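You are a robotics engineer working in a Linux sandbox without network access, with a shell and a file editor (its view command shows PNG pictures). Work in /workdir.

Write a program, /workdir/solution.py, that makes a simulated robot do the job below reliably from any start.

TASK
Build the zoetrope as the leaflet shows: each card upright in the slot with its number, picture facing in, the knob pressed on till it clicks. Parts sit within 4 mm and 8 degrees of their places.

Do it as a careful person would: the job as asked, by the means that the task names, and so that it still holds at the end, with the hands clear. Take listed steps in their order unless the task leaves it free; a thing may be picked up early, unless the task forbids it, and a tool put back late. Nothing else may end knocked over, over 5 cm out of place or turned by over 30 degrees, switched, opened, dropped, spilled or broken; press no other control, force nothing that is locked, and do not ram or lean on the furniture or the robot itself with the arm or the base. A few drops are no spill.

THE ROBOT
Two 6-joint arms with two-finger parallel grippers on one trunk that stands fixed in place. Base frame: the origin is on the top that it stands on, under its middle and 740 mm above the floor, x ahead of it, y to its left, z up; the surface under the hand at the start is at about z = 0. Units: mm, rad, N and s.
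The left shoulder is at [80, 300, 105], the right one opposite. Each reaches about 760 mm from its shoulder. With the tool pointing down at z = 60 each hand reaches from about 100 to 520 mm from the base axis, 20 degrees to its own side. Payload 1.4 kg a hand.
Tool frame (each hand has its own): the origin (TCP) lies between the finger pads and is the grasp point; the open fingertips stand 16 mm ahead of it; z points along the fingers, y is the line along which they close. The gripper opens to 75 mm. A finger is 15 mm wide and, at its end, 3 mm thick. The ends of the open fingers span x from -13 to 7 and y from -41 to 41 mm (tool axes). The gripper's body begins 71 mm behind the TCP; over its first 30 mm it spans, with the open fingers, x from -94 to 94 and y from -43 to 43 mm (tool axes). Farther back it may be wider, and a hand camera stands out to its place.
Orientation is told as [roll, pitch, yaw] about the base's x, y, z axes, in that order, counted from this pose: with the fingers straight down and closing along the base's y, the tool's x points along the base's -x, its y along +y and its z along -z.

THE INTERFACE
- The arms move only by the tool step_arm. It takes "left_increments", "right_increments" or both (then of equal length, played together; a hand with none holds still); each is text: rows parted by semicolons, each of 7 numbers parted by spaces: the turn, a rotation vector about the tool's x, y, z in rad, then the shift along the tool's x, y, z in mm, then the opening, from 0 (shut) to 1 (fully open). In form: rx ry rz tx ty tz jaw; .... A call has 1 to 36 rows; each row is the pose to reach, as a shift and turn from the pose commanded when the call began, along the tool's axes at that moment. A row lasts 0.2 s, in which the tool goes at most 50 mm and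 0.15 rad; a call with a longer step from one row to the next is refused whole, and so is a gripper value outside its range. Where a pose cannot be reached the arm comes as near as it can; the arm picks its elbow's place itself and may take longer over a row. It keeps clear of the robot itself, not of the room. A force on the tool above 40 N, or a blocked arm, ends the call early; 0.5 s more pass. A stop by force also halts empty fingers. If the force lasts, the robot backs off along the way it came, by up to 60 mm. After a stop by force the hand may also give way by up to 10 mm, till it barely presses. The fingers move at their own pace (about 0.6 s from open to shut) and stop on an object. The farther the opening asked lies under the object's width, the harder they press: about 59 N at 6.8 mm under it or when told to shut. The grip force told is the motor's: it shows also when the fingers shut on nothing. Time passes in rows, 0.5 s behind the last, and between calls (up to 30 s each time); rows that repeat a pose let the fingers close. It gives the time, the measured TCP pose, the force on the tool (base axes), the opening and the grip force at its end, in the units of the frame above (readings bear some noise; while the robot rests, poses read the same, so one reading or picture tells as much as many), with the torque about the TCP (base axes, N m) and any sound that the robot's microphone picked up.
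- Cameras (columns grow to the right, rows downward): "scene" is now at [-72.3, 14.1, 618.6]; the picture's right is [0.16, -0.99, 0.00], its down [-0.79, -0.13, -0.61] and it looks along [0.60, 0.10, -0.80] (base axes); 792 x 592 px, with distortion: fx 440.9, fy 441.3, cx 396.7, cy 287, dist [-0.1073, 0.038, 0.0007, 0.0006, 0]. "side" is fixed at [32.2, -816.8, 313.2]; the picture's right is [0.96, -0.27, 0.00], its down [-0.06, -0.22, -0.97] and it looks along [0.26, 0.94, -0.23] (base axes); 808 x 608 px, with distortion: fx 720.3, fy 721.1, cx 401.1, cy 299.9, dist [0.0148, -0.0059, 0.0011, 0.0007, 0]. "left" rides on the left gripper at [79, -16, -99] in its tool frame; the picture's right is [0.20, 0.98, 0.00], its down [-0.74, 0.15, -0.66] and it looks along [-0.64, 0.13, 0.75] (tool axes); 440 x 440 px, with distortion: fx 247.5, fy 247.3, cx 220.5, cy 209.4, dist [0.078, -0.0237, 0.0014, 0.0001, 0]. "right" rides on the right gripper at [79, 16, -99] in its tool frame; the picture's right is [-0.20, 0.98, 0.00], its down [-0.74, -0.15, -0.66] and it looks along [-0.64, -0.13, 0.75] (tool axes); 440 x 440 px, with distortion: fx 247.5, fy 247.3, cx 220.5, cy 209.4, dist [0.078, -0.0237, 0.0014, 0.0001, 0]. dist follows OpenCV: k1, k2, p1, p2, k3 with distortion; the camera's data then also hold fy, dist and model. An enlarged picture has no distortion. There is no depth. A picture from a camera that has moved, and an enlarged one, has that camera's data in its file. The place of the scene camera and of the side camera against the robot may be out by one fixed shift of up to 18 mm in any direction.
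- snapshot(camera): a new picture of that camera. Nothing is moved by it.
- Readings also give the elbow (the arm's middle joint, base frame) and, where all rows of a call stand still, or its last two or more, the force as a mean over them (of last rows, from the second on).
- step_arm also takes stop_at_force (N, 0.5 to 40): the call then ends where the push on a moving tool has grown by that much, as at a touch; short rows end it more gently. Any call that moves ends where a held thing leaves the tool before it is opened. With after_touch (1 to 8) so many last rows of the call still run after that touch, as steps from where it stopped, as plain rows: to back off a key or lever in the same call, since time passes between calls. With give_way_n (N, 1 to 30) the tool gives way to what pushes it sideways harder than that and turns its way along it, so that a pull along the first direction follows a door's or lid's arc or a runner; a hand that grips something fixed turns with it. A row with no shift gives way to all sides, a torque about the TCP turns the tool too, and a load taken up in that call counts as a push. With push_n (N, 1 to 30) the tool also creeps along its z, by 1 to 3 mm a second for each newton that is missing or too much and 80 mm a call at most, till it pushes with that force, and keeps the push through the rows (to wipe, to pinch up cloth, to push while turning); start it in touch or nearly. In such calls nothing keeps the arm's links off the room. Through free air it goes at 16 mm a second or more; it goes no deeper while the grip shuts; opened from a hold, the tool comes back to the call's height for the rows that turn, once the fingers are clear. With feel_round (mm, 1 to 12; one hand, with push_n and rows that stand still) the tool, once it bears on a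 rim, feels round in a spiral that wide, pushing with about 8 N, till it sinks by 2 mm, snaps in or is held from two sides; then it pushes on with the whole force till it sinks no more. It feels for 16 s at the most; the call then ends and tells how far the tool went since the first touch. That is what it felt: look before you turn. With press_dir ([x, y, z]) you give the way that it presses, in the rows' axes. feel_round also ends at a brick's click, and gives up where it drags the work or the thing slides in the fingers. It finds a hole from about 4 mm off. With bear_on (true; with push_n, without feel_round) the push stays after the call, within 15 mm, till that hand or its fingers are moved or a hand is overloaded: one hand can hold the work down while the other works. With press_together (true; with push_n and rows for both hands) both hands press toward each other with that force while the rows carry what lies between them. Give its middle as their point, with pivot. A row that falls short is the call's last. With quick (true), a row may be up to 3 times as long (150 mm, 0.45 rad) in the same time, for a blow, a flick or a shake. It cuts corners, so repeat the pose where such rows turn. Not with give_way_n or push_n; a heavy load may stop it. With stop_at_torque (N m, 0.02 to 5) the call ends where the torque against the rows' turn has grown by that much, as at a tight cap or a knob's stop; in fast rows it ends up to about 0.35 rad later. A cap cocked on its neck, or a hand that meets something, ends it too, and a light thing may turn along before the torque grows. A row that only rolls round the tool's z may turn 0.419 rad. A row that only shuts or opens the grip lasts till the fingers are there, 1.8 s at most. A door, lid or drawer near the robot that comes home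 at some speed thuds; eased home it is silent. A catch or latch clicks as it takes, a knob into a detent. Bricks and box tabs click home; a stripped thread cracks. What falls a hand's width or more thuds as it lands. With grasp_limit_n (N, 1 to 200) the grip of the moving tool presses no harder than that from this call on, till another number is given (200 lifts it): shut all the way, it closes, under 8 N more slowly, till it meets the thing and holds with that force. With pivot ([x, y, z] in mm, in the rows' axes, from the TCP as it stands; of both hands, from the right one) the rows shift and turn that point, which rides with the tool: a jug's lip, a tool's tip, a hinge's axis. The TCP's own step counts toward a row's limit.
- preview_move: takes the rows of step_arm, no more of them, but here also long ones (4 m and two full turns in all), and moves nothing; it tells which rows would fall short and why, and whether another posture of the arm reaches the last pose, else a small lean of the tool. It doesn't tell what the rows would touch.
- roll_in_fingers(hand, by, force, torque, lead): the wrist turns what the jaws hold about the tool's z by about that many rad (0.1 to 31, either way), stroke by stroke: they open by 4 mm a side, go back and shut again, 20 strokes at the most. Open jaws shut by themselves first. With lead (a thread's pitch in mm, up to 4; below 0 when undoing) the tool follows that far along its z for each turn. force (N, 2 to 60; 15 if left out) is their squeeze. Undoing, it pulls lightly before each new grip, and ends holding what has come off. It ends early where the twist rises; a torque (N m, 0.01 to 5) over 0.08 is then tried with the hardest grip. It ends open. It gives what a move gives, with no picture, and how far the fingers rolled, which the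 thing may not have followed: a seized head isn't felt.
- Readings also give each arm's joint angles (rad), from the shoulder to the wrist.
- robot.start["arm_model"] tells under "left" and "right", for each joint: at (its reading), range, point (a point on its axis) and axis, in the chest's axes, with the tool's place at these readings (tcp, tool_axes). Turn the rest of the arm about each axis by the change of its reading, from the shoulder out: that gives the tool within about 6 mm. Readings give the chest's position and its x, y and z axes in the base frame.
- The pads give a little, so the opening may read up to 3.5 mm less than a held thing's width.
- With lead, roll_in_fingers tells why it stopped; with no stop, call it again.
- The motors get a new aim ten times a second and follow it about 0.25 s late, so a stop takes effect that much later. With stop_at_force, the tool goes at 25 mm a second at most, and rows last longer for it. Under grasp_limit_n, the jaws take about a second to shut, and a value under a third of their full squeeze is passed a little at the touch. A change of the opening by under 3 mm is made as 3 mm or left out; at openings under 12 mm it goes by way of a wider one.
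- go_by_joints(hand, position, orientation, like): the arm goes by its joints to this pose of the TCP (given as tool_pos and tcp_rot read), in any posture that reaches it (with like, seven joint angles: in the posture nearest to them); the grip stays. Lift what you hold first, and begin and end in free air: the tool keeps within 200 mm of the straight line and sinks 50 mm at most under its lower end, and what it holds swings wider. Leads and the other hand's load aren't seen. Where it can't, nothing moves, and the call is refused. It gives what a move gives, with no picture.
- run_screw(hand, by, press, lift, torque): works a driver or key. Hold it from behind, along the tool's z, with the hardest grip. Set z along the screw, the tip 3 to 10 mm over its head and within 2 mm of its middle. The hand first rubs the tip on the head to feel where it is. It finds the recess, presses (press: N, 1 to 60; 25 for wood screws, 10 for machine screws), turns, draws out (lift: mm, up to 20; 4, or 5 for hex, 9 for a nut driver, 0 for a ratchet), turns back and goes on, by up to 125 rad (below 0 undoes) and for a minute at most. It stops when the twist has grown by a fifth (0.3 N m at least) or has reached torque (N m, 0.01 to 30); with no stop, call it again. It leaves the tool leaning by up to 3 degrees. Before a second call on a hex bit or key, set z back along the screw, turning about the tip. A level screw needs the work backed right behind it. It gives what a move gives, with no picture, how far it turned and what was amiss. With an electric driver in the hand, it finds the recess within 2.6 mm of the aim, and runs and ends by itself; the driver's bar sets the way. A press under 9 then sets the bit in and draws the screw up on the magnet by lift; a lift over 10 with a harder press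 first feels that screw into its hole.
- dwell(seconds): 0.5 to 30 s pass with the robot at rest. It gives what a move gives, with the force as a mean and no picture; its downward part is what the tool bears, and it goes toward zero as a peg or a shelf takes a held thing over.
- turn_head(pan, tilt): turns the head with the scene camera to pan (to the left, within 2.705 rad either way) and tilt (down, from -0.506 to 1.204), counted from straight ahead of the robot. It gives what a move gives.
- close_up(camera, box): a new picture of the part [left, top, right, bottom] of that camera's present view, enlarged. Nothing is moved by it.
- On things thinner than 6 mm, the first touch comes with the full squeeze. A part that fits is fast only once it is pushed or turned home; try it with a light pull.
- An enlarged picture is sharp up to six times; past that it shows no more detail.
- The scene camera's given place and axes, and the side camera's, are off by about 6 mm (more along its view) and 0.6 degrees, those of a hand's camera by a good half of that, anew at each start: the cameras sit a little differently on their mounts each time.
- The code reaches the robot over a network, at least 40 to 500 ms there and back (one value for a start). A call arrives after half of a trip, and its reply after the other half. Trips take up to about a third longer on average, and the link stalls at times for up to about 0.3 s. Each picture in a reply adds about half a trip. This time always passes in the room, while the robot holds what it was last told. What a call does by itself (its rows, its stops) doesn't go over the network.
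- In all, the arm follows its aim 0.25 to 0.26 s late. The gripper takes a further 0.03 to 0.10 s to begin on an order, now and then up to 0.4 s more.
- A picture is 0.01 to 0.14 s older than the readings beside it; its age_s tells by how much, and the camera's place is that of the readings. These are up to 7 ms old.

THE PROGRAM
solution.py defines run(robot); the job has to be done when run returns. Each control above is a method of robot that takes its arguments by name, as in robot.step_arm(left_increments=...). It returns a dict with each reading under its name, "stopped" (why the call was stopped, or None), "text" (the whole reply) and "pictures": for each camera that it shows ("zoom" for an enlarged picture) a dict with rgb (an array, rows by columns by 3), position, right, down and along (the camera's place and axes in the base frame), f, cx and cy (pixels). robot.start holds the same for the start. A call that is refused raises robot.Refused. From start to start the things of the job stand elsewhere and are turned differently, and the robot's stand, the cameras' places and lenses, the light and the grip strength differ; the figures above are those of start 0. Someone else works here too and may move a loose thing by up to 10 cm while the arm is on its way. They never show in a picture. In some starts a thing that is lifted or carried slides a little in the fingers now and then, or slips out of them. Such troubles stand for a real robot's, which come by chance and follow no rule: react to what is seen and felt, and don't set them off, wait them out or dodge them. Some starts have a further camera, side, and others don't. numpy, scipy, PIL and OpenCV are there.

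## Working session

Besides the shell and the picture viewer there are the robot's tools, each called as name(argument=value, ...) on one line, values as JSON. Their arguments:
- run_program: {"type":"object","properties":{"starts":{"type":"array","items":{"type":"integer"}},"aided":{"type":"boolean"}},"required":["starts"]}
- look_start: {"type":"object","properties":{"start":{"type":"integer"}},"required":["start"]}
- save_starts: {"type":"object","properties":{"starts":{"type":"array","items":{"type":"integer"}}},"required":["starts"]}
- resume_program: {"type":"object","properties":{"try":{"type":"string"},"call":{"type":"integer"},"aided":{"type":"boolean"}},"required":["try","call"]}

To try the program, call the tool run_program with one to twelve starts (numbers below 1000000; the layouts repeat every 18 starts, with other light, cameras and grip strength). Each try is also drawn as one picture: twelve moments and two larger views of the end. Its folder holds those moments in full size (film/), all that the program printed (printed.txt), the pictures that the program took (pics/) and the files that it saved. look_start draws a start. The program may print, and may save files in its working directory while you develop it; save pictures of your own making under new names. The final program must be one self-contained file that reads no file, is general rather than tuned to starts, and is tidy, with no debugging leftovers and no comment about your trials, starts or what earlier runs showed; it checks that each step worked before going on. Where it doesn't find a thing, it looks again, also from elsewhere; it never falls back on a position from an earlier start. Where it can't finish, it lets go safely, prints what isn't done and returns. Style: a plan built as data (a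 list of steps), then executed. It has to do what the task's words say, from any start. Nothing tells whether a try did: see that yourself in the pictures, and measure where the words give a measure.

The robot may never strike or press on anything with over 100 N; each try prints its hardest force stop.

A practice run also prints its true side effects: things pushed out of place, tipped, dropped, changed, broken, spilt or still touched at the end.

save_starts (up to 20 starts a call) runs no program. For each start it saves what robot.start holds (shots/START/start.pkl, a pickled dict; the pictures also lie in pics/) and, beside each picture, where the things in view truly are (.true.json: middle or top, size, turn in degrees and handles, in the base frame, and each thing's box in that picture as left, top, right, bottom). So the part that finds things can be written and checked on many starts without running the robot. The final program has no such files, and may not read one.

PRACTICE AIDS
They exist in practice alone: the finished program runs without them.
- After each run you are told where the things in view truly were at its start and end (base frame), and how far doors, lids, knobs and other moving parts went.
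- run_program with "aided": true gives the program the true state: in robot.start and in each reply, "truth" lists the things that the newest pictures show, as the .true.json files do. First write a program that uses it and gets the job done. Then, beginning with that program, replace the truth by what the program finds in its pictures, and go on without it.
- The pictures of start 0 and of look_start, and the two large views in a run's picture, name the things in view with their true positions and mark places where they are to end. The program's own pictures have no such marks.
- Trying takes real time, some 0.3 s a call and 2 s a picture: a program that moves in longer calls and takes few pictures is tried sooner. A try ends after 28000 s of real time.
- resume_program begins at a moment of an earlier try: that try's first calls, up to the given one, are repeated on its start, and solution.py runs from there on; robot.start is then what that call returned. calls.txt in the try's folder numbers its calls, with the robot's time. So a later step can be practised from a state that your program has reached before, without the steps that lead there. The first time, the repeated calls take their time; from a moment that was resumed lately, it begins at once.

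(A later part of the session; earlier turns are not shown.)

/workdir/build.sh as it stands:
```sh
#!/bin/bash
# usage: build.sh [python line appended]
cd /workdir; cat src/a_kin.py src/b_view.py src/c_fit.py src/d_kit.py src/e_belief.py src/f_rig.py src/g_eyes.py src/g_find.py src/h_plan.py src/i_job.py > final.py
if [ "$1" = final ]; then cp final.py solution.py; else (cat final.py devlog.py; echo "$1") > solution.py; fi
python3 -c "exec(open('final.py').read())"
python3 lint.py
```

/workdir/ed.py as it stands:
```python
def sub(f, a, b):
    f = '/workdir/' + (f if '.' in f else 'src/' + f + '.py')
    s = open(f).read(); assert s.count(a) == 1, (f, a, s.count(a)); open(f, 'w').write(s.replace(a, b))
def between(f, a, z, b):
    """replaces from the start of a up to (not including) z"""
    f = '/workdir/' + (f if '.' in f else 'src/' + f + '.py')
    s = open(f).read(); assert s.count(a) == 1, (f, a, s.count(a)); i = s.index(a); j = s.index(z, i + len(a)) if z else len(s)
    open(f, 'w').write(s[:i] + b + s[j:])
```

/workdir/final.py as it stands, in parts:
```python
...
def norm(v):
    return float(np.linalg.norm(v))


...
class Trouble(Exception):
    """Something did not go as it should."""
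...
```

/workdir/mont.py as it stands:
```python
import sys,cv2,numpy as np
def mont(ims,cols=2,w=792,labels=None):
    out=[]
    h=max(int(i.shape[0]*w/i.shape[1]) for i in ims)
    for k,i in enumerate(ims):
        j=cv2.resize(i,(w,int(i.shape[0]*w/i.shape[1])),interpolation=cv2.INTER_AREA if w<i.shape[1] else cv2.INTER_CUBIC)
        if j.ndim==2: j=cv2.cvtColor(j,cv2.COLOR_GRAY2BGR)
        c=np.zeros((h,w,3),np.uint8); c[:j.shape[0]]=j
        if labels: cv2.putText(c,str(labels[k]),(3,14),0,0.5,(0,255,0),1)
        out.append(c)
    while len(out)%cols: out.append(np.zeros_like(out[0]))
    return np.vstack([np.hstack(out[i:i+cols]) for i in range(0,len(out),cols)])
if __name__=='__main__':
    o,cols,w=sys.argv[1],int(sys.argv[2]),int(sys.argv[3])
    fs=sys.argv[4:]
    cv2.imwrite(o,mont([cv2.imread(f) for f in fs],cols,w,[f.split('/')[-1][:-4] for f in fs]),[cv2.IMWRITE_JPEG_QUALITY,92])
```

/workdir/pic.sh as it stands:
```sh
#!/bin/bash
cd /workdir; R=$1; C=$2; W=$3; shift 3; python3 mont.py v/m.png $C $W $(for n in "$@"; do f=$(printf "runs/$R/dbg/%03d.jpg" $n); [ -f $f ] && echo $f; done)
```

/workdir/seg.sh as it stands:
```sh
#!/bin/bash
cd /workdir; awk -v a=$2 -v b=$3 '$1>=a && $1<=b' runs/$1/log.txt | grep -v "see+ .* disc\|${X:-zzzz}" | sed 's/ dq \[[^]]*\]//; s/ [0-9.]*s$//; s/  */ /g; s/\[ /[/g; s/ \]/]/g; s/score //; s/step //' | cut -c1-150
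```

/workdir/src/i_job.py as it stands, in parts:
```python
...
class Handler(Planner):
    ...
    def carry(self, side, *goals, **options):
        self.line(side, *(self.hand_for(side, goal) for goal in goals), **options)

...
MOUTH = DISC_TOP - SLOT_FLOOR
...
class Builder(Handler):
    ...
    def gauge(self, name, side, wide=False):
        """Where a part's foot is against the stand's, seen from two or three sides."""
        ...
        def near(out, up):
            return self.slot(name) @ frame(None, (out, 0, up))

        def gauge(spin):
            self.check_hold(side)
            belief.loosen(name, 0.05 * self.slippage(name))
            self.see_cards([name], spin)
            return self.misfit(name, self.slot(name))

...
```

```bash
cd /workdir && ./seg.sh 033_start77 172 181; ./seg.sh 033_start77 552 600 | grep -v "see .* card \([2-9]\|1[0-2]\)"; ./pic.sh 033_start77 3 400 179 180 556 558 571 575
```

```text
172 drive right by [0.9 -0.2 35.4] short [-0. 1.5 1.7] F [-5.0, -3.2, -2.1] w 2.2
172 SAVED 8 real 345 sim 218 cpu 17
172 PUTDOWN right card 1 [133. -18. 9.8]
173 drive left by [-51.9 487.7 59.8] short [-0.3 -0.2 -0.] F [-0.3, -2.0, -1.9] w 74.9
174 drive right by [-293.3 -12.7 -75.6] short [0.8 -0.2 0.4] F [0.1, 1.7, 1.2] w 2.2
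175 see right stand 0.72/0.58 n 53 sur 1.9 [-2.4 -4.3 1.3] [0.4 0.2 -0.3]
175 see right board 0.65/0.74 n 50 sur 3.4 [0.7 0.5 -1.4] [-0. 0.7 -0.9]
175 see right card 1 0.68/0.62 n 120 sur 0.3 [0.1 0.1 -0.1] [-0.1 -0.1 -0.1]
176 see scene card 1 0.96/0.94 n 132 sur 2.4 [-0.4 -0.3 -0.4] [0.2 0.3 -0.4]
177 drive right by [0.2 0.3 -27.8] short [0.2 0.9 -0.3] F [-0.2, 1.7, 1.8] w 2.2
178 grip right 15.2 -> 15.1 0.1
179 drive right by [0.5 -0.3 29.9] short [0.4 2.1 0.1] F [-0.6, -0.6, -1.5] w 15.1
180 see right card 1 0.53/0.28 n 178 sur 4.9 [1.1 7.6 0.] [-0.5 -2.1 1.]
180 PICK card 2 right cost 5.1 lean 25 at [250.8 -180.4 11.8] q [0.4 -0.3 2.3 0.9 0.4 1.] to [412.9 -8.7 52.4] [0.7 0.5 1.3 0.9 0.2 0.3]
181 drive left by [152.1 -409.8 -62.2] short [-0. 0.3 1.6] F [2.3, 0.3, 1.3] w 74.9
552 drive left by [3.5 6.7 -0.2] short [-0.1 -0.4 0.1] F [-4.8, 2.7, -0.7] w 27.4
553 grip left 43 -> 43.4 0.0
554 see left disc 0.55/0.55 n 276 sur 0.3 [-0.5 -0.4 -0.] [-0.3 0.2 0.4]
554 see left sleeve 0.74/0.78 n 66 sur 6.3 [0. -0.2 -0.2] [1.2 -0.8 0.1]
555 drive left by [0.3 0.2 84.7] short [-0.4 -0.9 0.3] F [-3.7, 2.2, -2.8] w 43.4
556 see left disc 0.68/0.65 n 260 sur 0.8 [0.4 0. -0.1] [-0.3 0.2 0.]
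556 see left sleeve 0.47/0.40 n 117 sur 2.2 [0.1 -1.7 -1.3] [0.1 -0.1 -0.]
556 see+ left sleeve 0.50/0.44 n 119 sur 5.9 [0.1 -1.6 -0.9] [-2.7 -0.5 0.]
556 PICK card 1 left cost 6.2 lean 10 at [133.2 -11.1 9.5] q [-1.1 -0.3 2.4 0.4 -0.4 -0.5] to [319.8 84.6 51.5] [-0.6 0.3 1.6 1.2 0.1 1.2]
557 drive left by [-217.4 -14.7 -69.3] short [-0.3 -1.4 0.8] F [-0.6, 2.3, -1.0] w 19.3
558 see left card 1 0.12/0.08 n 178 sur 4.2 [5.4 4. -5.3] [0.2 0. 0.5]
558 see left board 0.79/0.79 n 90 sur 0.3 [-1.6 0.4 -0.8] [-0. 0.1 0.1]
558 PRINT see that all the cards stand upright in their slots: the card 1 is not where it was
559 drive left by [121.6 130.6 56.1] short [-0.9 -1. -0.2] F [-0.9, 0.1, -0.3] w 74.9
562 see scene disc 0.62/0.63 n 450 sur 2.3 [0.2 -0.3 -0.] [0.2 -0.1 0.2]
562 see left disc 0.66/0.67 n 329 sur 0.6 [0.8 1.6 -0.3] [0.1 0. -0.2]
562 see right disc 0.72/0.75 n 209 sur 1.1 [1.4 -3. -1.1] [-0.1 0.2 -0.4]
562 see+ right card 3 0.70/0.58 n 133 sur 1.1 [-1. -1.9 1.5] [1.3 -0.5 1.7]
562 see+ left card 7 0.73/0.79 n 126 sur 2.9 [-1.2 1.7 2.] [-2.6 -1.5 -3.9]
562 see+ right card 8 0.62/0.65 n 118 sur 0.1 [0.7 0. -0.4] [-0.5 0.4 0.8]
562 skew card 2 0.11 [0.1 -0.3 0.3] r[0.1 0. 0.1]
562 skew card 3 0.15 [-0. -0.2 0.3] r[0.3 0.2 0.6]
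562 skew card 4 0.13 [0. -0.2 0.4] r[0.1 -0.4 0.1]
562 skew card 5 0.21 [0.1 -0.2 0.6] r[0. 1. 0.1]
562 skew card 6 0.11 [0. -0.3 0.3] r[-0.1 0.3 0.3]
562 skew card 7 0.09 [0.2 0.1 0.2] r[-0.2 -0.3 -0.6]
562 skew card 8 0.12 [0.3 0.2 0.3] r[0. 0.4 0.]
562 skew card 9 0.31 [-0. 1.1 0.3] r[0.3 0.1 0.1]
562 skew card 10 0.25 [0. 0.7 0.3] r[-0.1 -0.1 -0.2]
562 skew card 11 0.18 [0.1 0.4 0.5] r[-0.2 0.1 0.4]
562 skew card 12 0.10 [-0.2 0. 0.1] r[-0.1 -0.3 0.4]
563 see scene stand 0.34/0.27 n 86 sur 3.6 [0.1 0.1 -0.1] [-0.2 -0.1 -0.]
563 see scene board 0.90/0.90 n 322 sur 6.9 [1.1 -0.1 -0.5] [-0.1 0.3 0.1]
564 see+ scene trial 0.46/0.23 n 188 sur 6.2 [-15.5 18.2 -4.3] [-0.2 -0. 14.4]
564 see+ scene trial 0.32/0.11 n 130 sur 10.0 [1.6 -34.3 14.3] [0.8 -0.2 -0.6]
564 see+ scene trial 0.88/0.39 n 130 sur 12.2 [-14.6 -13.4 18.7] [-9.7 0.1 16.]
565 see+ scene trial 0.46/0.23 n 188 sur 2.6 [-10.2 -0.2 -3.] [-0. -0. 14.4]
565 see+ scene trial 0.29/0.13 n 167 sur 8.6 [-0.1 -21.6 -2.5] [10.6 1.9 14.8]
565 see+ scene trial 0.88/0.91 n 130 sur 2.3 [-1.8 -3.7 0.5] [-8.4 -6. 13.2]
566 see+ scene trial 0.54/0.35 n 45 sur 0.8 [-1.4 -1.6 0.3] [0. 0.5 -9.8]
566 see+ scene trial 0.71/0.31 n 55 sur 0.9 [-2.1 -2. 0.6] [-0.5 -3.9 -5.7]
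566 see+ scene trial 0.78/0.34 n 51 sur 1.5 [-0.6 -1.4 0.5] [-0.5 13.4 4.2]
567 see+ scene trial 0.56/0.31 n 33 sur 3.3 [0.7 -4.4 0.6] [0.1 0.3 20.]
567 see+ scene trial 0.55/0.27 n 39 sur 1.1 [0.5 -7.3 2.3] [-3.5 0.4 -6.1]
567 see+ scene trial 0.73/0.24 n 74 sur 3.5 [-0.8 -11.8 -3.5] [-6.9 8.1 -14.2]
568 see+ scene trial 0.77/0.54 n 23 sur 11.5 [-3.4 -18.2 0.8] [0.1 0.2 34.4]
568 see+ scene trial 0.62/0.33 n 29 sur 8.0 [2.5 3.9 -3.4] [-1.6 6.4 28.9]
568 see+ scene trial 0.83/0.83 n 16 sur 2.0 [0.6 -8.9 -8.7] [-3.2 -7.4 6.8]
568 see scene card 1 0.88/0.91 n 130 sur 0.0 [0.4 -0. -1.1] [-0. 0. -0.]
568 REFOUND scene 0.29 card 1 [149.5 25.2 18.3] tilt 85 yaw 164
569 drive right by [-46.7 129.9 -141.5] short [0.8 -0.1 1.] F [0.6, 0.8, 2.1] w 75.1
570 see right stand 0.73/0.72 n 48 sur 0.1 [-0.3 0.2 -0.7] [-0.1 -0. 0.]
570 see right board 0.89/0.89 n 135 sur 0.9 [-1. -1.8 1.1] [-0.1 -0.1 0.1]
571 see+ right trial 0.61/0.32 n 130 sur 14.6 [44.8 1.7 0.] [0. 0.8 0.1]
571 see+ right trial 0.39/0.19 n 130 sur 2.0 [0.6 8.5 0.9] [-0.9 -1.4 13.4]
571 see+ right trial 0.96/0.96 n 130 sur 11.5 [18.8 2.5 3.9] [0.6 -7.6 13.2]
571 see right card 1 0.94/0.93 n 157 sur 1.9 [-0.8 3.1 -1.7] [-0.2 0.6 0.]
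571 REFOUND right 0.93 card 1 [145.2 29.1 16.7] tilt 91 yaw -15
572 drive left by [-131.7 486.3 82.3] short [-0.2 -0.2 -0.1] F [0.6, 2.1, 2.9] w 74.9
573 drive right by [46.4 39.9 19.2] short [-0.1 -0.3 0.5] F [1.2, 1.4, 1.7] w 75.1
574 see right stand nothing
574 see right board 0.85/0.77 n 66 sur 0.8 [-0.7 -0.6 -1.2] [-0.4 0. 0.]
574 see+ right card 10 0.67/0.57 n 115 sur 9.7 [0.5 5.3 0.4] [-6.4 -5.3 3.7]
575 see+ right trial 0.35/0.21 n 130 sur 4.2 [-5.7 -16.5 -3.1] [0. -0.1 -15.4]
575 see+ right trial 0.59/0.36 n 130 sur 3.8 [3.6 -6.2 2.7] [7.5 1.5 -13.2]
575 see+ right trial 0.98/0.97 n 130 sur 7.4 [13.9 -8. -3.3] [0.6 7.3 -12.2]
575 see right card 1 0.97/0.96 n 157 sur 5.3 [-1.1 -2.2 -0.6] [0.3 -0.1 -0.1]
575 CLOSER True card 1 [144.6 25.9 16.7] tilt 90 yaw -15
575 PICK card 1 right cost 3.4 lean 105 at [136.5 -4. 16.8] q [1.3 0.1 2. 0.6 0. -0.1] to [136.5 -4. 76.8] [1.3 0.1 1.9 0.9 0. -0.1]
576 drive left by [152.7 -408.7 -62.8] short [-0.3 -0.7 0.1] F [0.9, 0.1, 0.2] w 74.9
577 drive right by [-81.6 52.5 -17.2] short [-0.7 0.2 -0.3] F [2.3, 4.1, 0.8] w 17.8
578 see right card 1 0.91/0.92 n 157 sur 2.3 [-0.8 2. -0.6] [-0. -0.9 -0.5]
578 see right board 0.80/0.80 n 25 sur 1.6 [-0.6 0.5 -0.9] [-0. 0.1 0.1]
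579 drive right by [-2.7 3. -31.3] short [0.9 -0.2 -0.7] F [0.9, 0.0, 2.4] w 17.8
580 see right card 1 0.94/0.95 n 157 sur 1.2 [-0.4 0.4 -0.8] [0.2 -0.4 -0.1]
580 see right board 0.71/0.71 n 17 sur 0.8 [-0.3 0.2 -0.4] [-0.1 0. 0.1]
581 grip right 0 -> 2.2 36.7
582 drive right by [0.5 -0.5 29.9] short [0.7 0.3 -0.8] F [0.4, 1.3, -1.9] w 2.3
582 in hand [0.2 1. 0.8] r[0.4 -0. 0.2]
582 MEET card 1 ('left', np.float64(10.4), '[239.2 -159.8 158.3] r[-52.9 -37.2 -11.9]')
583 drive left by [-153.3 407.8 62.8] short [-1.2 1.3 1.6] F [-1.3, -4.3, -4.0] w 74.9
584 drive right by [101.9 -176.1 113.6] short [-0.2 0.3 -0.8] F [-1.3, 1.3, 2.2] w 2.3
585 see right card 1 0.43/0.34 n 56 sur 10.0 [-2.6 2.4 -1.6] [-4. -2.2 1.]
586 see scene card 1 0.77/0.52 n 77 sur 8.9 [-1.5 -4.7 3.3] [-0.3 0.9 -3.5]
588 drive left by [75.6 -704.6 -56.5] short [0.3 0.3 0.8] F [-0.5, 0.3, 2.5] w 18.2
589 see left card 1 0.68/0.55 n 151 sur 3.4 [3.4 4.8 -0.4] [2.9 0.1 1.]
589 see left board nothing
590 drive left by [10.1 -35.5 2.8] short [0.8 -0.6 -0.1] F [0.1, 2.9, -0.8] w 18.2
591 see left card 1 0.74/0.56 n 150 sur 2.7 [-1.3 -3.1 -0.] [0.9 0.1 0.2]
591 see left board nothing
592 drive left by [-0.7 -4. 0.5] short [0.6 0.5 -2.] F [-0.3, 3.3, -1.3] w 18.2
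593 see left card 1 0.72/0.56 n 150 sur 1.4 [-0.2 -1. -0.5] [0.7 0.2 0.2]
593 see left board nothing
594 grip left 0 -> 2.2 36.3
595 grip right 15.3 -> 15.3 0.1
596 drive right by [-10.5 -34.9 17.8] short [-1.6 -0.4 0.6] F [-0.9, 1.4, -2.2] w 15.3
597 drive right by [-76.3 -463.2 46.] short [-0.3 1.2 -1.] F [-0.6, 4.2, -3.2] w 15.3
598 drive right by [159.3 482.2 -63.] short [-0.3 -0.7 -0.4] F [1.2, -0.6, -0.6] w 75.1
600 drive left by [96.6 216.6 -44.] short [-1.3 0.8 -0.9] F [0.2, -1.4, 1.3] w 2.2
```

View /workdir/v/m.png

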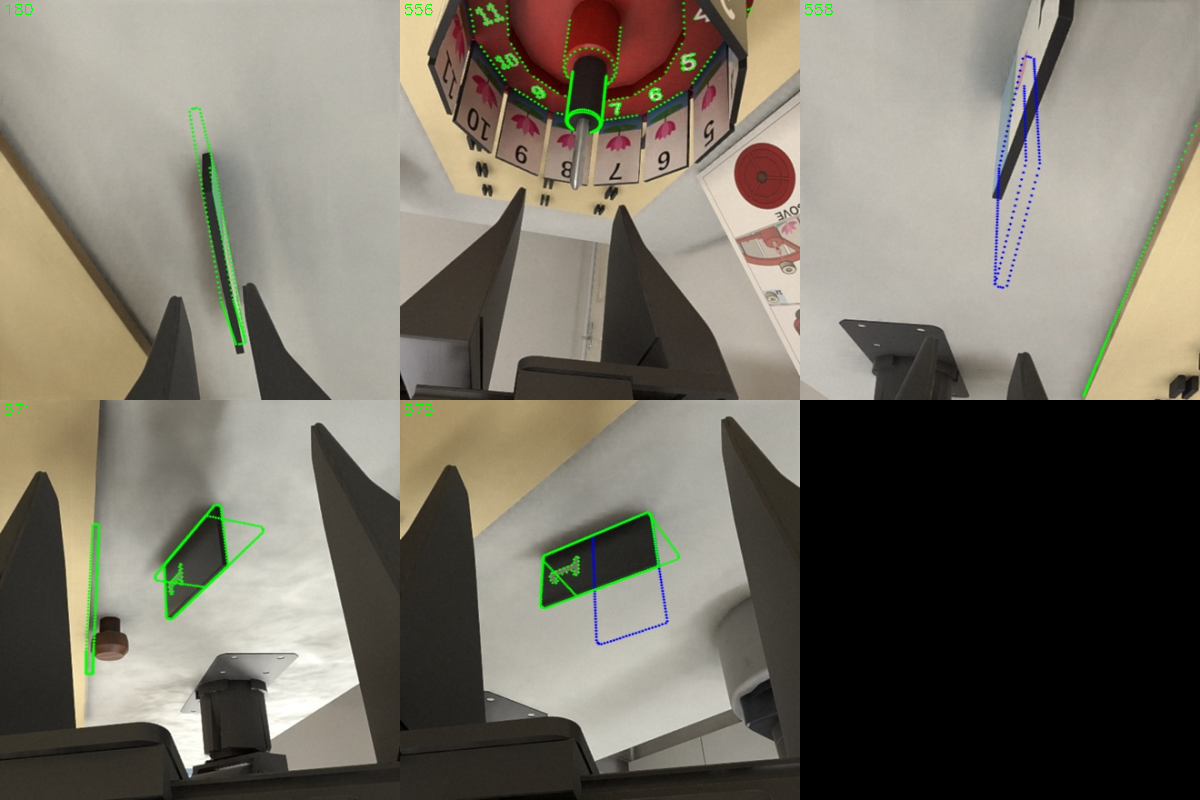

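```bash
cd /workdir && ./seg.sh 033_start76 447 466 | grep -v "see .* disc"; ./seg.sh 033_start61 176 200 | grep -v "see "; grep -h "rel card" runs/033_*/log.txt | wc -l
```

```text
447 grip right 0 -> 2.2 35.9
448 drive right by [0.4 -0.3 30.] short [0.6 -0.1 2.3] F [-0.3, 2.0, -1.8] w 2.2
448 in hand [-0.4 1.3 0.5] r[0.1 -0. 0.3]
449 drive right by [152. 207.7 47.1] short [-0. 0. 0.2] F [-3.9, -2.6, -1.3] w 2.2
452 see left card 10 0.77/0.79 n 156 sur 1.4 [-3.8 -1.9 1.5] [-0.1 0.5 -2.]
452 see scene card 10 0.92/0.91 n 149 sur 1.5 [1.2 -0.4 -1.] [-0. 0.2 1.4]
452 see right card 10 0.82/0.80 n 119 sur 0.7 [0.4 0.3 -0.1] [-0.1 0. 0.3]
453 drive right by [-13.5 20.4 -18.4] short [-2.2 3.6 0.9] F [-1.4, -3.0, -2.7] w 2.2
456 see left card 10 0.51/0.50 n 114 sur 17.8 [-1. 1.7 -3.6] [0.7 -0.7 0.1]
456 see+ left card 10 0.57/0.62 n 111 sur 2.6 [-4.4 -2.3 -3.6] [-2.7 3.9 -1.4]
456 see scene card 10 0.95/0.91 n 118 sur 2.4 [0.2 -0.5 -0.5] [-0.5 0.3 0.9]
456 rel card 10 [7.2 2. 6.6] r[3.3 -0.8 -0.4] 0.50
456 PRINT stand card 10 in its slot: the card 10 is not over its slot
457 drive right by [0.5 -0.2 35.1] short [-0.9 -0.9 -0.6] F [2.7, 1.3, 2.3] w 2.2
460 see scene card 8 0.77/0.81 n 169 sur 1.4 [-2.6 -0.2 2.5] [-0.1 0.2 -0.1]
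460 see left card 8 0.82/0.69 n 136 sur 1.5 [-1.1 0.8 0.9] [0.2 0. 0.2]
460 see right card 8 0.86/0.71 n 140 sur 1.2 [0.1 -0.2 -0.] [-0.4 0. -0.4]
460 see scene card 9 0.92/0.90 n 169 sur 0.1 [-0.1 0.1 0.1] [-0. 0.5 -0.1]
460 see left card 9 0.69/0.81 n 125 sur 3.0 [-1.6 1.3 1.2] [-0. 0.1 0.4]
460 see right card 9 0.89/0.85 n 171 sur 8.7 [-0.6 0.1 0.9] [0.2 -0.3 1.4]
460 skew card 8 0.04 [-0. -0.1 0.1] r[-0.1 0.2 -0.2]
460 skew card 9 0.17 [-0.2 0.4 0.5] r[-0.1 0.2 1.]
461 drive right by [12.3 -14.3 -12.3] short [-0.1 -1.7 -1.5] F [-5.6, -4.0, -2.9] w 2.2
464 see left card 10 0.72/0.73 n 166 sur 0.6 [-0.2 0.7 0.4] [0.3 0.2 -0.9]
464 see scene card 10 0.93/0.92 n 156 sur 2.7 [1. -0.2 -0.9] [-0.4 -0.4 1.3]
464 see right card 10 0.82/0.78 n 122 sur 0.3 [0.2 -0. -0.2] [-0.1 0.1 0.1]
465 drive right by [-15.2 15.3 -20.1] short [-0.7 -2.1 -1.1] F [-3.9, -3.3, -3.4] w 2.2
176 drive right by [94.5 323.3 39.3] short [-0.5 -1.2 -2.5] F [-6.4, -5.1, -3.0] w 2.0
179 see+ left card 1 0.67/0.69 n 147 sur 0.1 [0.1 -1.1 0.1] [0.1 -0.3 0.8]
180 drive right by [-21.8 1.7 -19.7] short [-2. -1.5 -2.5] F [-3.0, -4.3, -1.3] w 2.0
183 rel card 1 [4.6 1.5 16.2] r[0.9 -0.8 -0.4] 0.38
183 PRINT stand card 1 in its slot: the card 1 is not over its slot
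184 drive right by [0.3 -0.2 35.] short [0.9 1.1 2.9] F [7.1, 5.6, 2.5] w 2.0
185 drive right by [20.2 -4.1 -17.7] short [0.1 -0.2 -1.7] F [-8.1, -5.3, -4.1] w 2.0
189 drive right by [-21.8 3.6 -18.7] short [0.5 0.4 1.7] F [7.5, 5.0, 2.9] w 2.0
192 rel card 1 [1.2 -2.6 9.9] r[-0.2 0.1 0.1] 0.35
193 drive right by [-0.6 2.6 2.7] short [-0.7 0.1 -0.6] F [-1.3, -1.4, -0.3] w 2.0
196 rel card 1 [1.1 0.3 14.1] r[0.4 0. 0.1] 0.36
197 drive right by [-1.1 0.4 -13.5] short [0.3 0.7 0.5] F [5.6, 3.3, 2.9] w 2.0
200 rel card 1 [-0.4 -0.3 -0.2] r[-0.2 -0. 0.2] 0.37
321
```

```bash
cd /workdir && python3 - <<'E'
from ed import *
between('i_job', '''            for _ in range(4):
                self.carry(side, *way, near(0, MOUTH + 2.5)''', '''            self.carry(side, near(0, 0.5), pace=2.5, free=False, rest=1)''',
'''            for _ in range(5):
                self.carry(side, *way, near(0, MOUTH + 2.5), pace=7, rest=2)
                off = gauge(0.01)[:2]
                way = [near(off[0], MOUTH + 4)] if norm(off) > 4.5 else []
                if norm(off) > 12 or (np.abs(off) < (1.2, 0.9)).all():
                    break
            if way:
                raise Trouble(f"the {name} is not over its slot")
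''')
E
./build.sh ""; for r in 61 72; do n=$(grep "SAVED 23" runs/033_start$r/log.txt | awk '{print $1}'); ./seg.sh 033_start$r $n 999 | grep -v "see.* card \([^34]\|1[0-2]\)\| skew"; done
```

```text
unused: [] lines 2633 longest 152
646 see right ring 0.80/0.73 n 322 sur 2.4 [-0.6 -1.7 0.1] [-0.1 -0. 0.1]
646 see right stand 0.72/0.62 n 67 sur 0.3 [0.2 0.2 -0.2] [0. 0.1 -0.]
646 see right sleeve 0.68/0.67 n 36 sur 9.9 [7.1 6.8 -4.1] [0.2 0.2 0.2]
646 see+ right sleeve 0.73/0.71 n 35 sur 14.9 [6.6 7.3 -0.3] [1.5 1.8 2.2]
646 see right washer 0.82/0.85 n 119 sur 0.4 [-2.4 -2.3 1.] [0.1 -0.1 0.]
646 see right knob 0.83/0.86 n 136 sur 0.8 [-0.1 -0.1 0.9] [0.2 -0.4 -0.]
646 rel knob [0.1 0. 131.2] r[0.1 -0.1 0.] 0.27
646 SAVED 23 real 1564 sim 792 cpu 67
649 see scene disc 0.67/0.68 n 380 sur 0.1 [0.1 0.1 -0.1] [0. -0. 0.1]
649 see left disc 0.66/0.66 n 337 sur 2.5 [-0. 0.1 1.] [0.1 -0. 0.4]
649 see right disc 0.74/0.77 n 207 sur 0.4 [0.2 0.3 -0.1] [-0. 0. -0.]
649 see scene card 3 0.83/0.86 n 43 sur 1.3 [0.9 0.2 -1.7] [-0.3 0.4 -1.]
649 see right card 3 0.93/0.93 n 36 sur 9.9 [-0.8 -0.7 1.4] [0.2 -0.7 2.]
649 see left card 3 0.42/0.50 n 25 sur 0.0 [-0. -0.1 0.] [-0.1 0. 0.]
649 see scene card 4 0.54/0.41 n 34 sur 14.0 [1.7 3.2 0.5] [-0.8 -0.1 1.2]
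649 see+ scene card 4 0.77/0.76 n 26 sur 7.0 [0.2 1.4 1.8] [5.5 -0.1 7.9]
649 see left card 4 nothing
649 see+ left card 4 0.41/0.49 n 33 sur 7.5 [-1.7 -1.7 1.3] [-5.2 8.9 -0.3]
649 SKEW card 4 1.22 [0.4 -3.5 -0.1] r[0.6 0.8 1.1]
650 drive left by [-141.2 108.4 -67.1] short [-0.5 -0.6 -0.2] F [2.1, -0.6, 2.3] w 74.5
653 see scene disc 0.67/0.63 n 277 sur 0.1 [-0. 0. 0.1] [-0. 0. -0.]
653 see left disc 0.63/0.53 n 146 sur 0.6 [-1.2 0.3 0.8] [-0.2 -0.2 0.2]
653 see right disc 0.75/0.78 n 207 sur 0.1 [0.2 0.2 -0.2] [0. 0. -0.]
653 see left card 4 0.89/0.92 n 67 sur 1.4 [1.6 0. -0.9] [0.5 0.2 -0.9]
653 see scene card 4 nothing
654 see left stand 0.88/0.81 n 57 sur 1.7 [0.9 0.1 -0.3] [0.2 -0. 0.1]
654 see left disc 0.62/0.52 n 148 sur 0.3 [-0.3 0.1 0.1] [-0.1 -0. 0.1]
654 rel disc [-0.5 -0.3 38.2] r[0. -0. 0.] 0.14
655 see right disc 0.74/0.76 n 207 sur 0.1 [0.2 0.2 -0.1] [0. 0. -0.]
655 see right stand 0.74/0.65 n 68 sur 0.4 [-0.1 -0. -0.1] [-0. 0.1 0.]
655 see right sleeve 0.86/0.86 n 36 sur 5.1 [4.7 4.5 -2.7] [0.3 0.3 -0.]
655 see right ring 0.81/0.74 n 325 sur 1.2 [-0.6 -0.6 0.2] [-0.1 -0. 0.1]
655 rel ring [0.3 0.1 98.2] r[-0. 0.1 -0.] 0.13
656 see left ring 0.66/0.53 n 274 sur 3.4 [0.2 -0.1 -0.6] [0.3 -0.1 0.1]
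656 see left stand 0.87/0.75 n 58 sur 0.6 [0.3 -0.1 -0.] [0.1 0. 0.]
656 see left sleeve 0.84/0.80 n 18 sur 1.9 [2.3 -1.5 -1.] [0. 0. -0.]
656 see left washer 0.72/0.72 n 110 sur 0.3 [-0.3 0.1 -0.] [-0.2 0.2 0.]
656 see left knob nothing
656 see+ left knob 0.36/0.41 n 26 sur 0.6 [0.9 -0.8 4.1] [-0.1 0. 0.]
657 see right ring 0.81/0.75 n 324 sur 1.0 [-0.5 -0.5 0.2] [-0.1 -0. 0.1]
657 see right stand 0.73/0.63 n 68 sur 0.5 [-0.1 -0.1 -0.1] [0. 0.1 -0.]
657 see right sleeve 0.74/0.74 n 36 sur 3.9 [4.4 4.1 -2.5] [0.2 0.2 0.1]
657 see right washer 0.85/0.86 n 120 sur 0.7 [-2.6 -2.5 1.1] [0.2 -0.1 0.]
657 see right knob 0.89/0.91 n 136 sur 0.4 [-0.4 -0.4 0.2] [0.2 -0.4 0.]
657 rel knob [0.2 0.1 131.1] r[0.1 -0.2 -0.] 0.24
657 SAVED 24 real 1583 sim 803 cpu 71
658 drive right by [-27.1 -499. 28.1] short [0.7 -0.1 1.3] F [-1.5, 4.1, -3.7] w 74.9
659 drive left by [-95. 430. 103.3] short [6.3 4.8 4.3] F [-0.3, -4.3, -3.2] w 74.5
659 END
563 see left ring 0.78/0.73 n 229 sur 0.4 [-0. 0.4 -0.4] [0.2 0.1 -0.1]
563 see left stand nothing
563 see left sleeve 0.76/0.77 n 27 sur 6.5 [1.1 -1.5 -1.9] [-0.9 0.6 -0.]
563 see left washer 0.89/0.89 n 91 sur 0.7 [-1.1 0.8 1.1] [-0.2 -0.1 0.]
563 see left knob 0.70/0.68 n 109 sur 0.9 [0.7 -0.7 0.3] [-0.1 -0.3 0.]
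563 see+ left knob 0.71/0.68 n 109 sur 0.8 [0.8 -0.8 0.2] [-0.2 -0.5 0.]
563 rel knob [-0. -0.1 131.4] r[0. -0.1 0.] 0.41
563 SAVED 23 real 1383 sim 676 cpu 64
566 see scene disc 0.69/0.70 n 375 sur 0.4 [0.1 0. -0.4] [0.1 -0.1 0.]
566 see left disc 0.64/0.64 n 227 sur 2.4 [0.4 -0. 0.3] [-0. -0.2 -0.]
566 see right disc 0.70/0.71 n 217 sur 1.1 [0.4 0.3 -0.] [-0.1 0.1 0.1]
566 see scene card 3 0.66/0.63 n 41 sur 22.4 [-1.2 3.1 4.6] [3.1 -2. 3.3]
566 see+ scene card 3 0.85/0.82 n 44 sur 11.5 [-0.4 3. 4.1] [-7.5 3.1 8.3]
566 see left card 3 nothing
566 see+ left card 3 nothing
566 see scene card 4 nothing
566 see+ scene card 4 0.22/0.19 n 31 sur 2.3 [0.2 0.4 -0.4] [-3.9 -1.7 -4.2]
566 see left card 4 nothing
566 see+ left card 4 nothing
566 see right card 4 nothing
566 see+ right card 4 nothing
566 SKEW card 3 0.98 [0.1 -3.3 0.7] r[-3.5 0.4 3.1]
567 see left stand nothing
567 see left disc 0.65/0.65 n 229 sur 2.2 [0.1 -0. 0.3] [-0.1 -0.1 -0.1]
567 rel disc [-0.1 -0.2 38.1] r[-0.1 -0.2 0.] 0.15
568 see right disc 0.70/0.71 n 211 sur 0.6 [0.4 0.2 -0.1] [0. 0.1 0.]
568 see right stand 0.36/0.20 n 66 sur 1.1 [-0.4 -0.4 0.1] [0. 0.1 -0.]
568 see right sleeve 0.79/0.79 n 35 sur 10.7 [7.1 5.8 -3.8] [0.1 0.1 -0.2]
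568 see right ring 0.78/0.73 n 326 sur 4.1 [-0.6 -0.9 0.2] [-0.1 0. -0.1]
568 see+ right ring 0.79/0.74 n 326 sur 6.6 [-0.6 -1. 0.2] [-0.1 0. 2.6]
568 rel ring [-0.3 0.1 98.3] r[-0.2 0.1 0.] 0.13
569 see left ring 0.78/0.73 n 230 sur 0.9 [-0.1 0.2 0.3] [0.1 0. 0.]
569 see left stand nothing
569 see left sleeve 0.80/0.81 n 27 sur 6.9 [1.3 -1.4 -2.1] [-0.8 0.6 0.1]
569 see left washer 0.90/0.91 n 94 sur 0.7 [-1.1 0.8 1.2] [-0.1 0.1 -0.]
569 see left knob 0.70/0.68 n 110 sur 0.9 [0.6 -0.5 -0.4] [-0.3 -0.1 0.]
569 rel knob [0. -0.1 131.3] r[-0.2 -0.1 -0.] 0.38
569 SAVED 24 real 1390 sim 676 cpu 66
570 drive right by [-21.8 -478.9 27.7] short [1.4 -0.8 1.] F [-1.2, 3.8, -4.2] w 75.0
571 drive left by [-216.1 605.9 42.] short [0.7 1.1 1.7] F [-0.8, 0.1, -0.9] w 35.9
571 END
```

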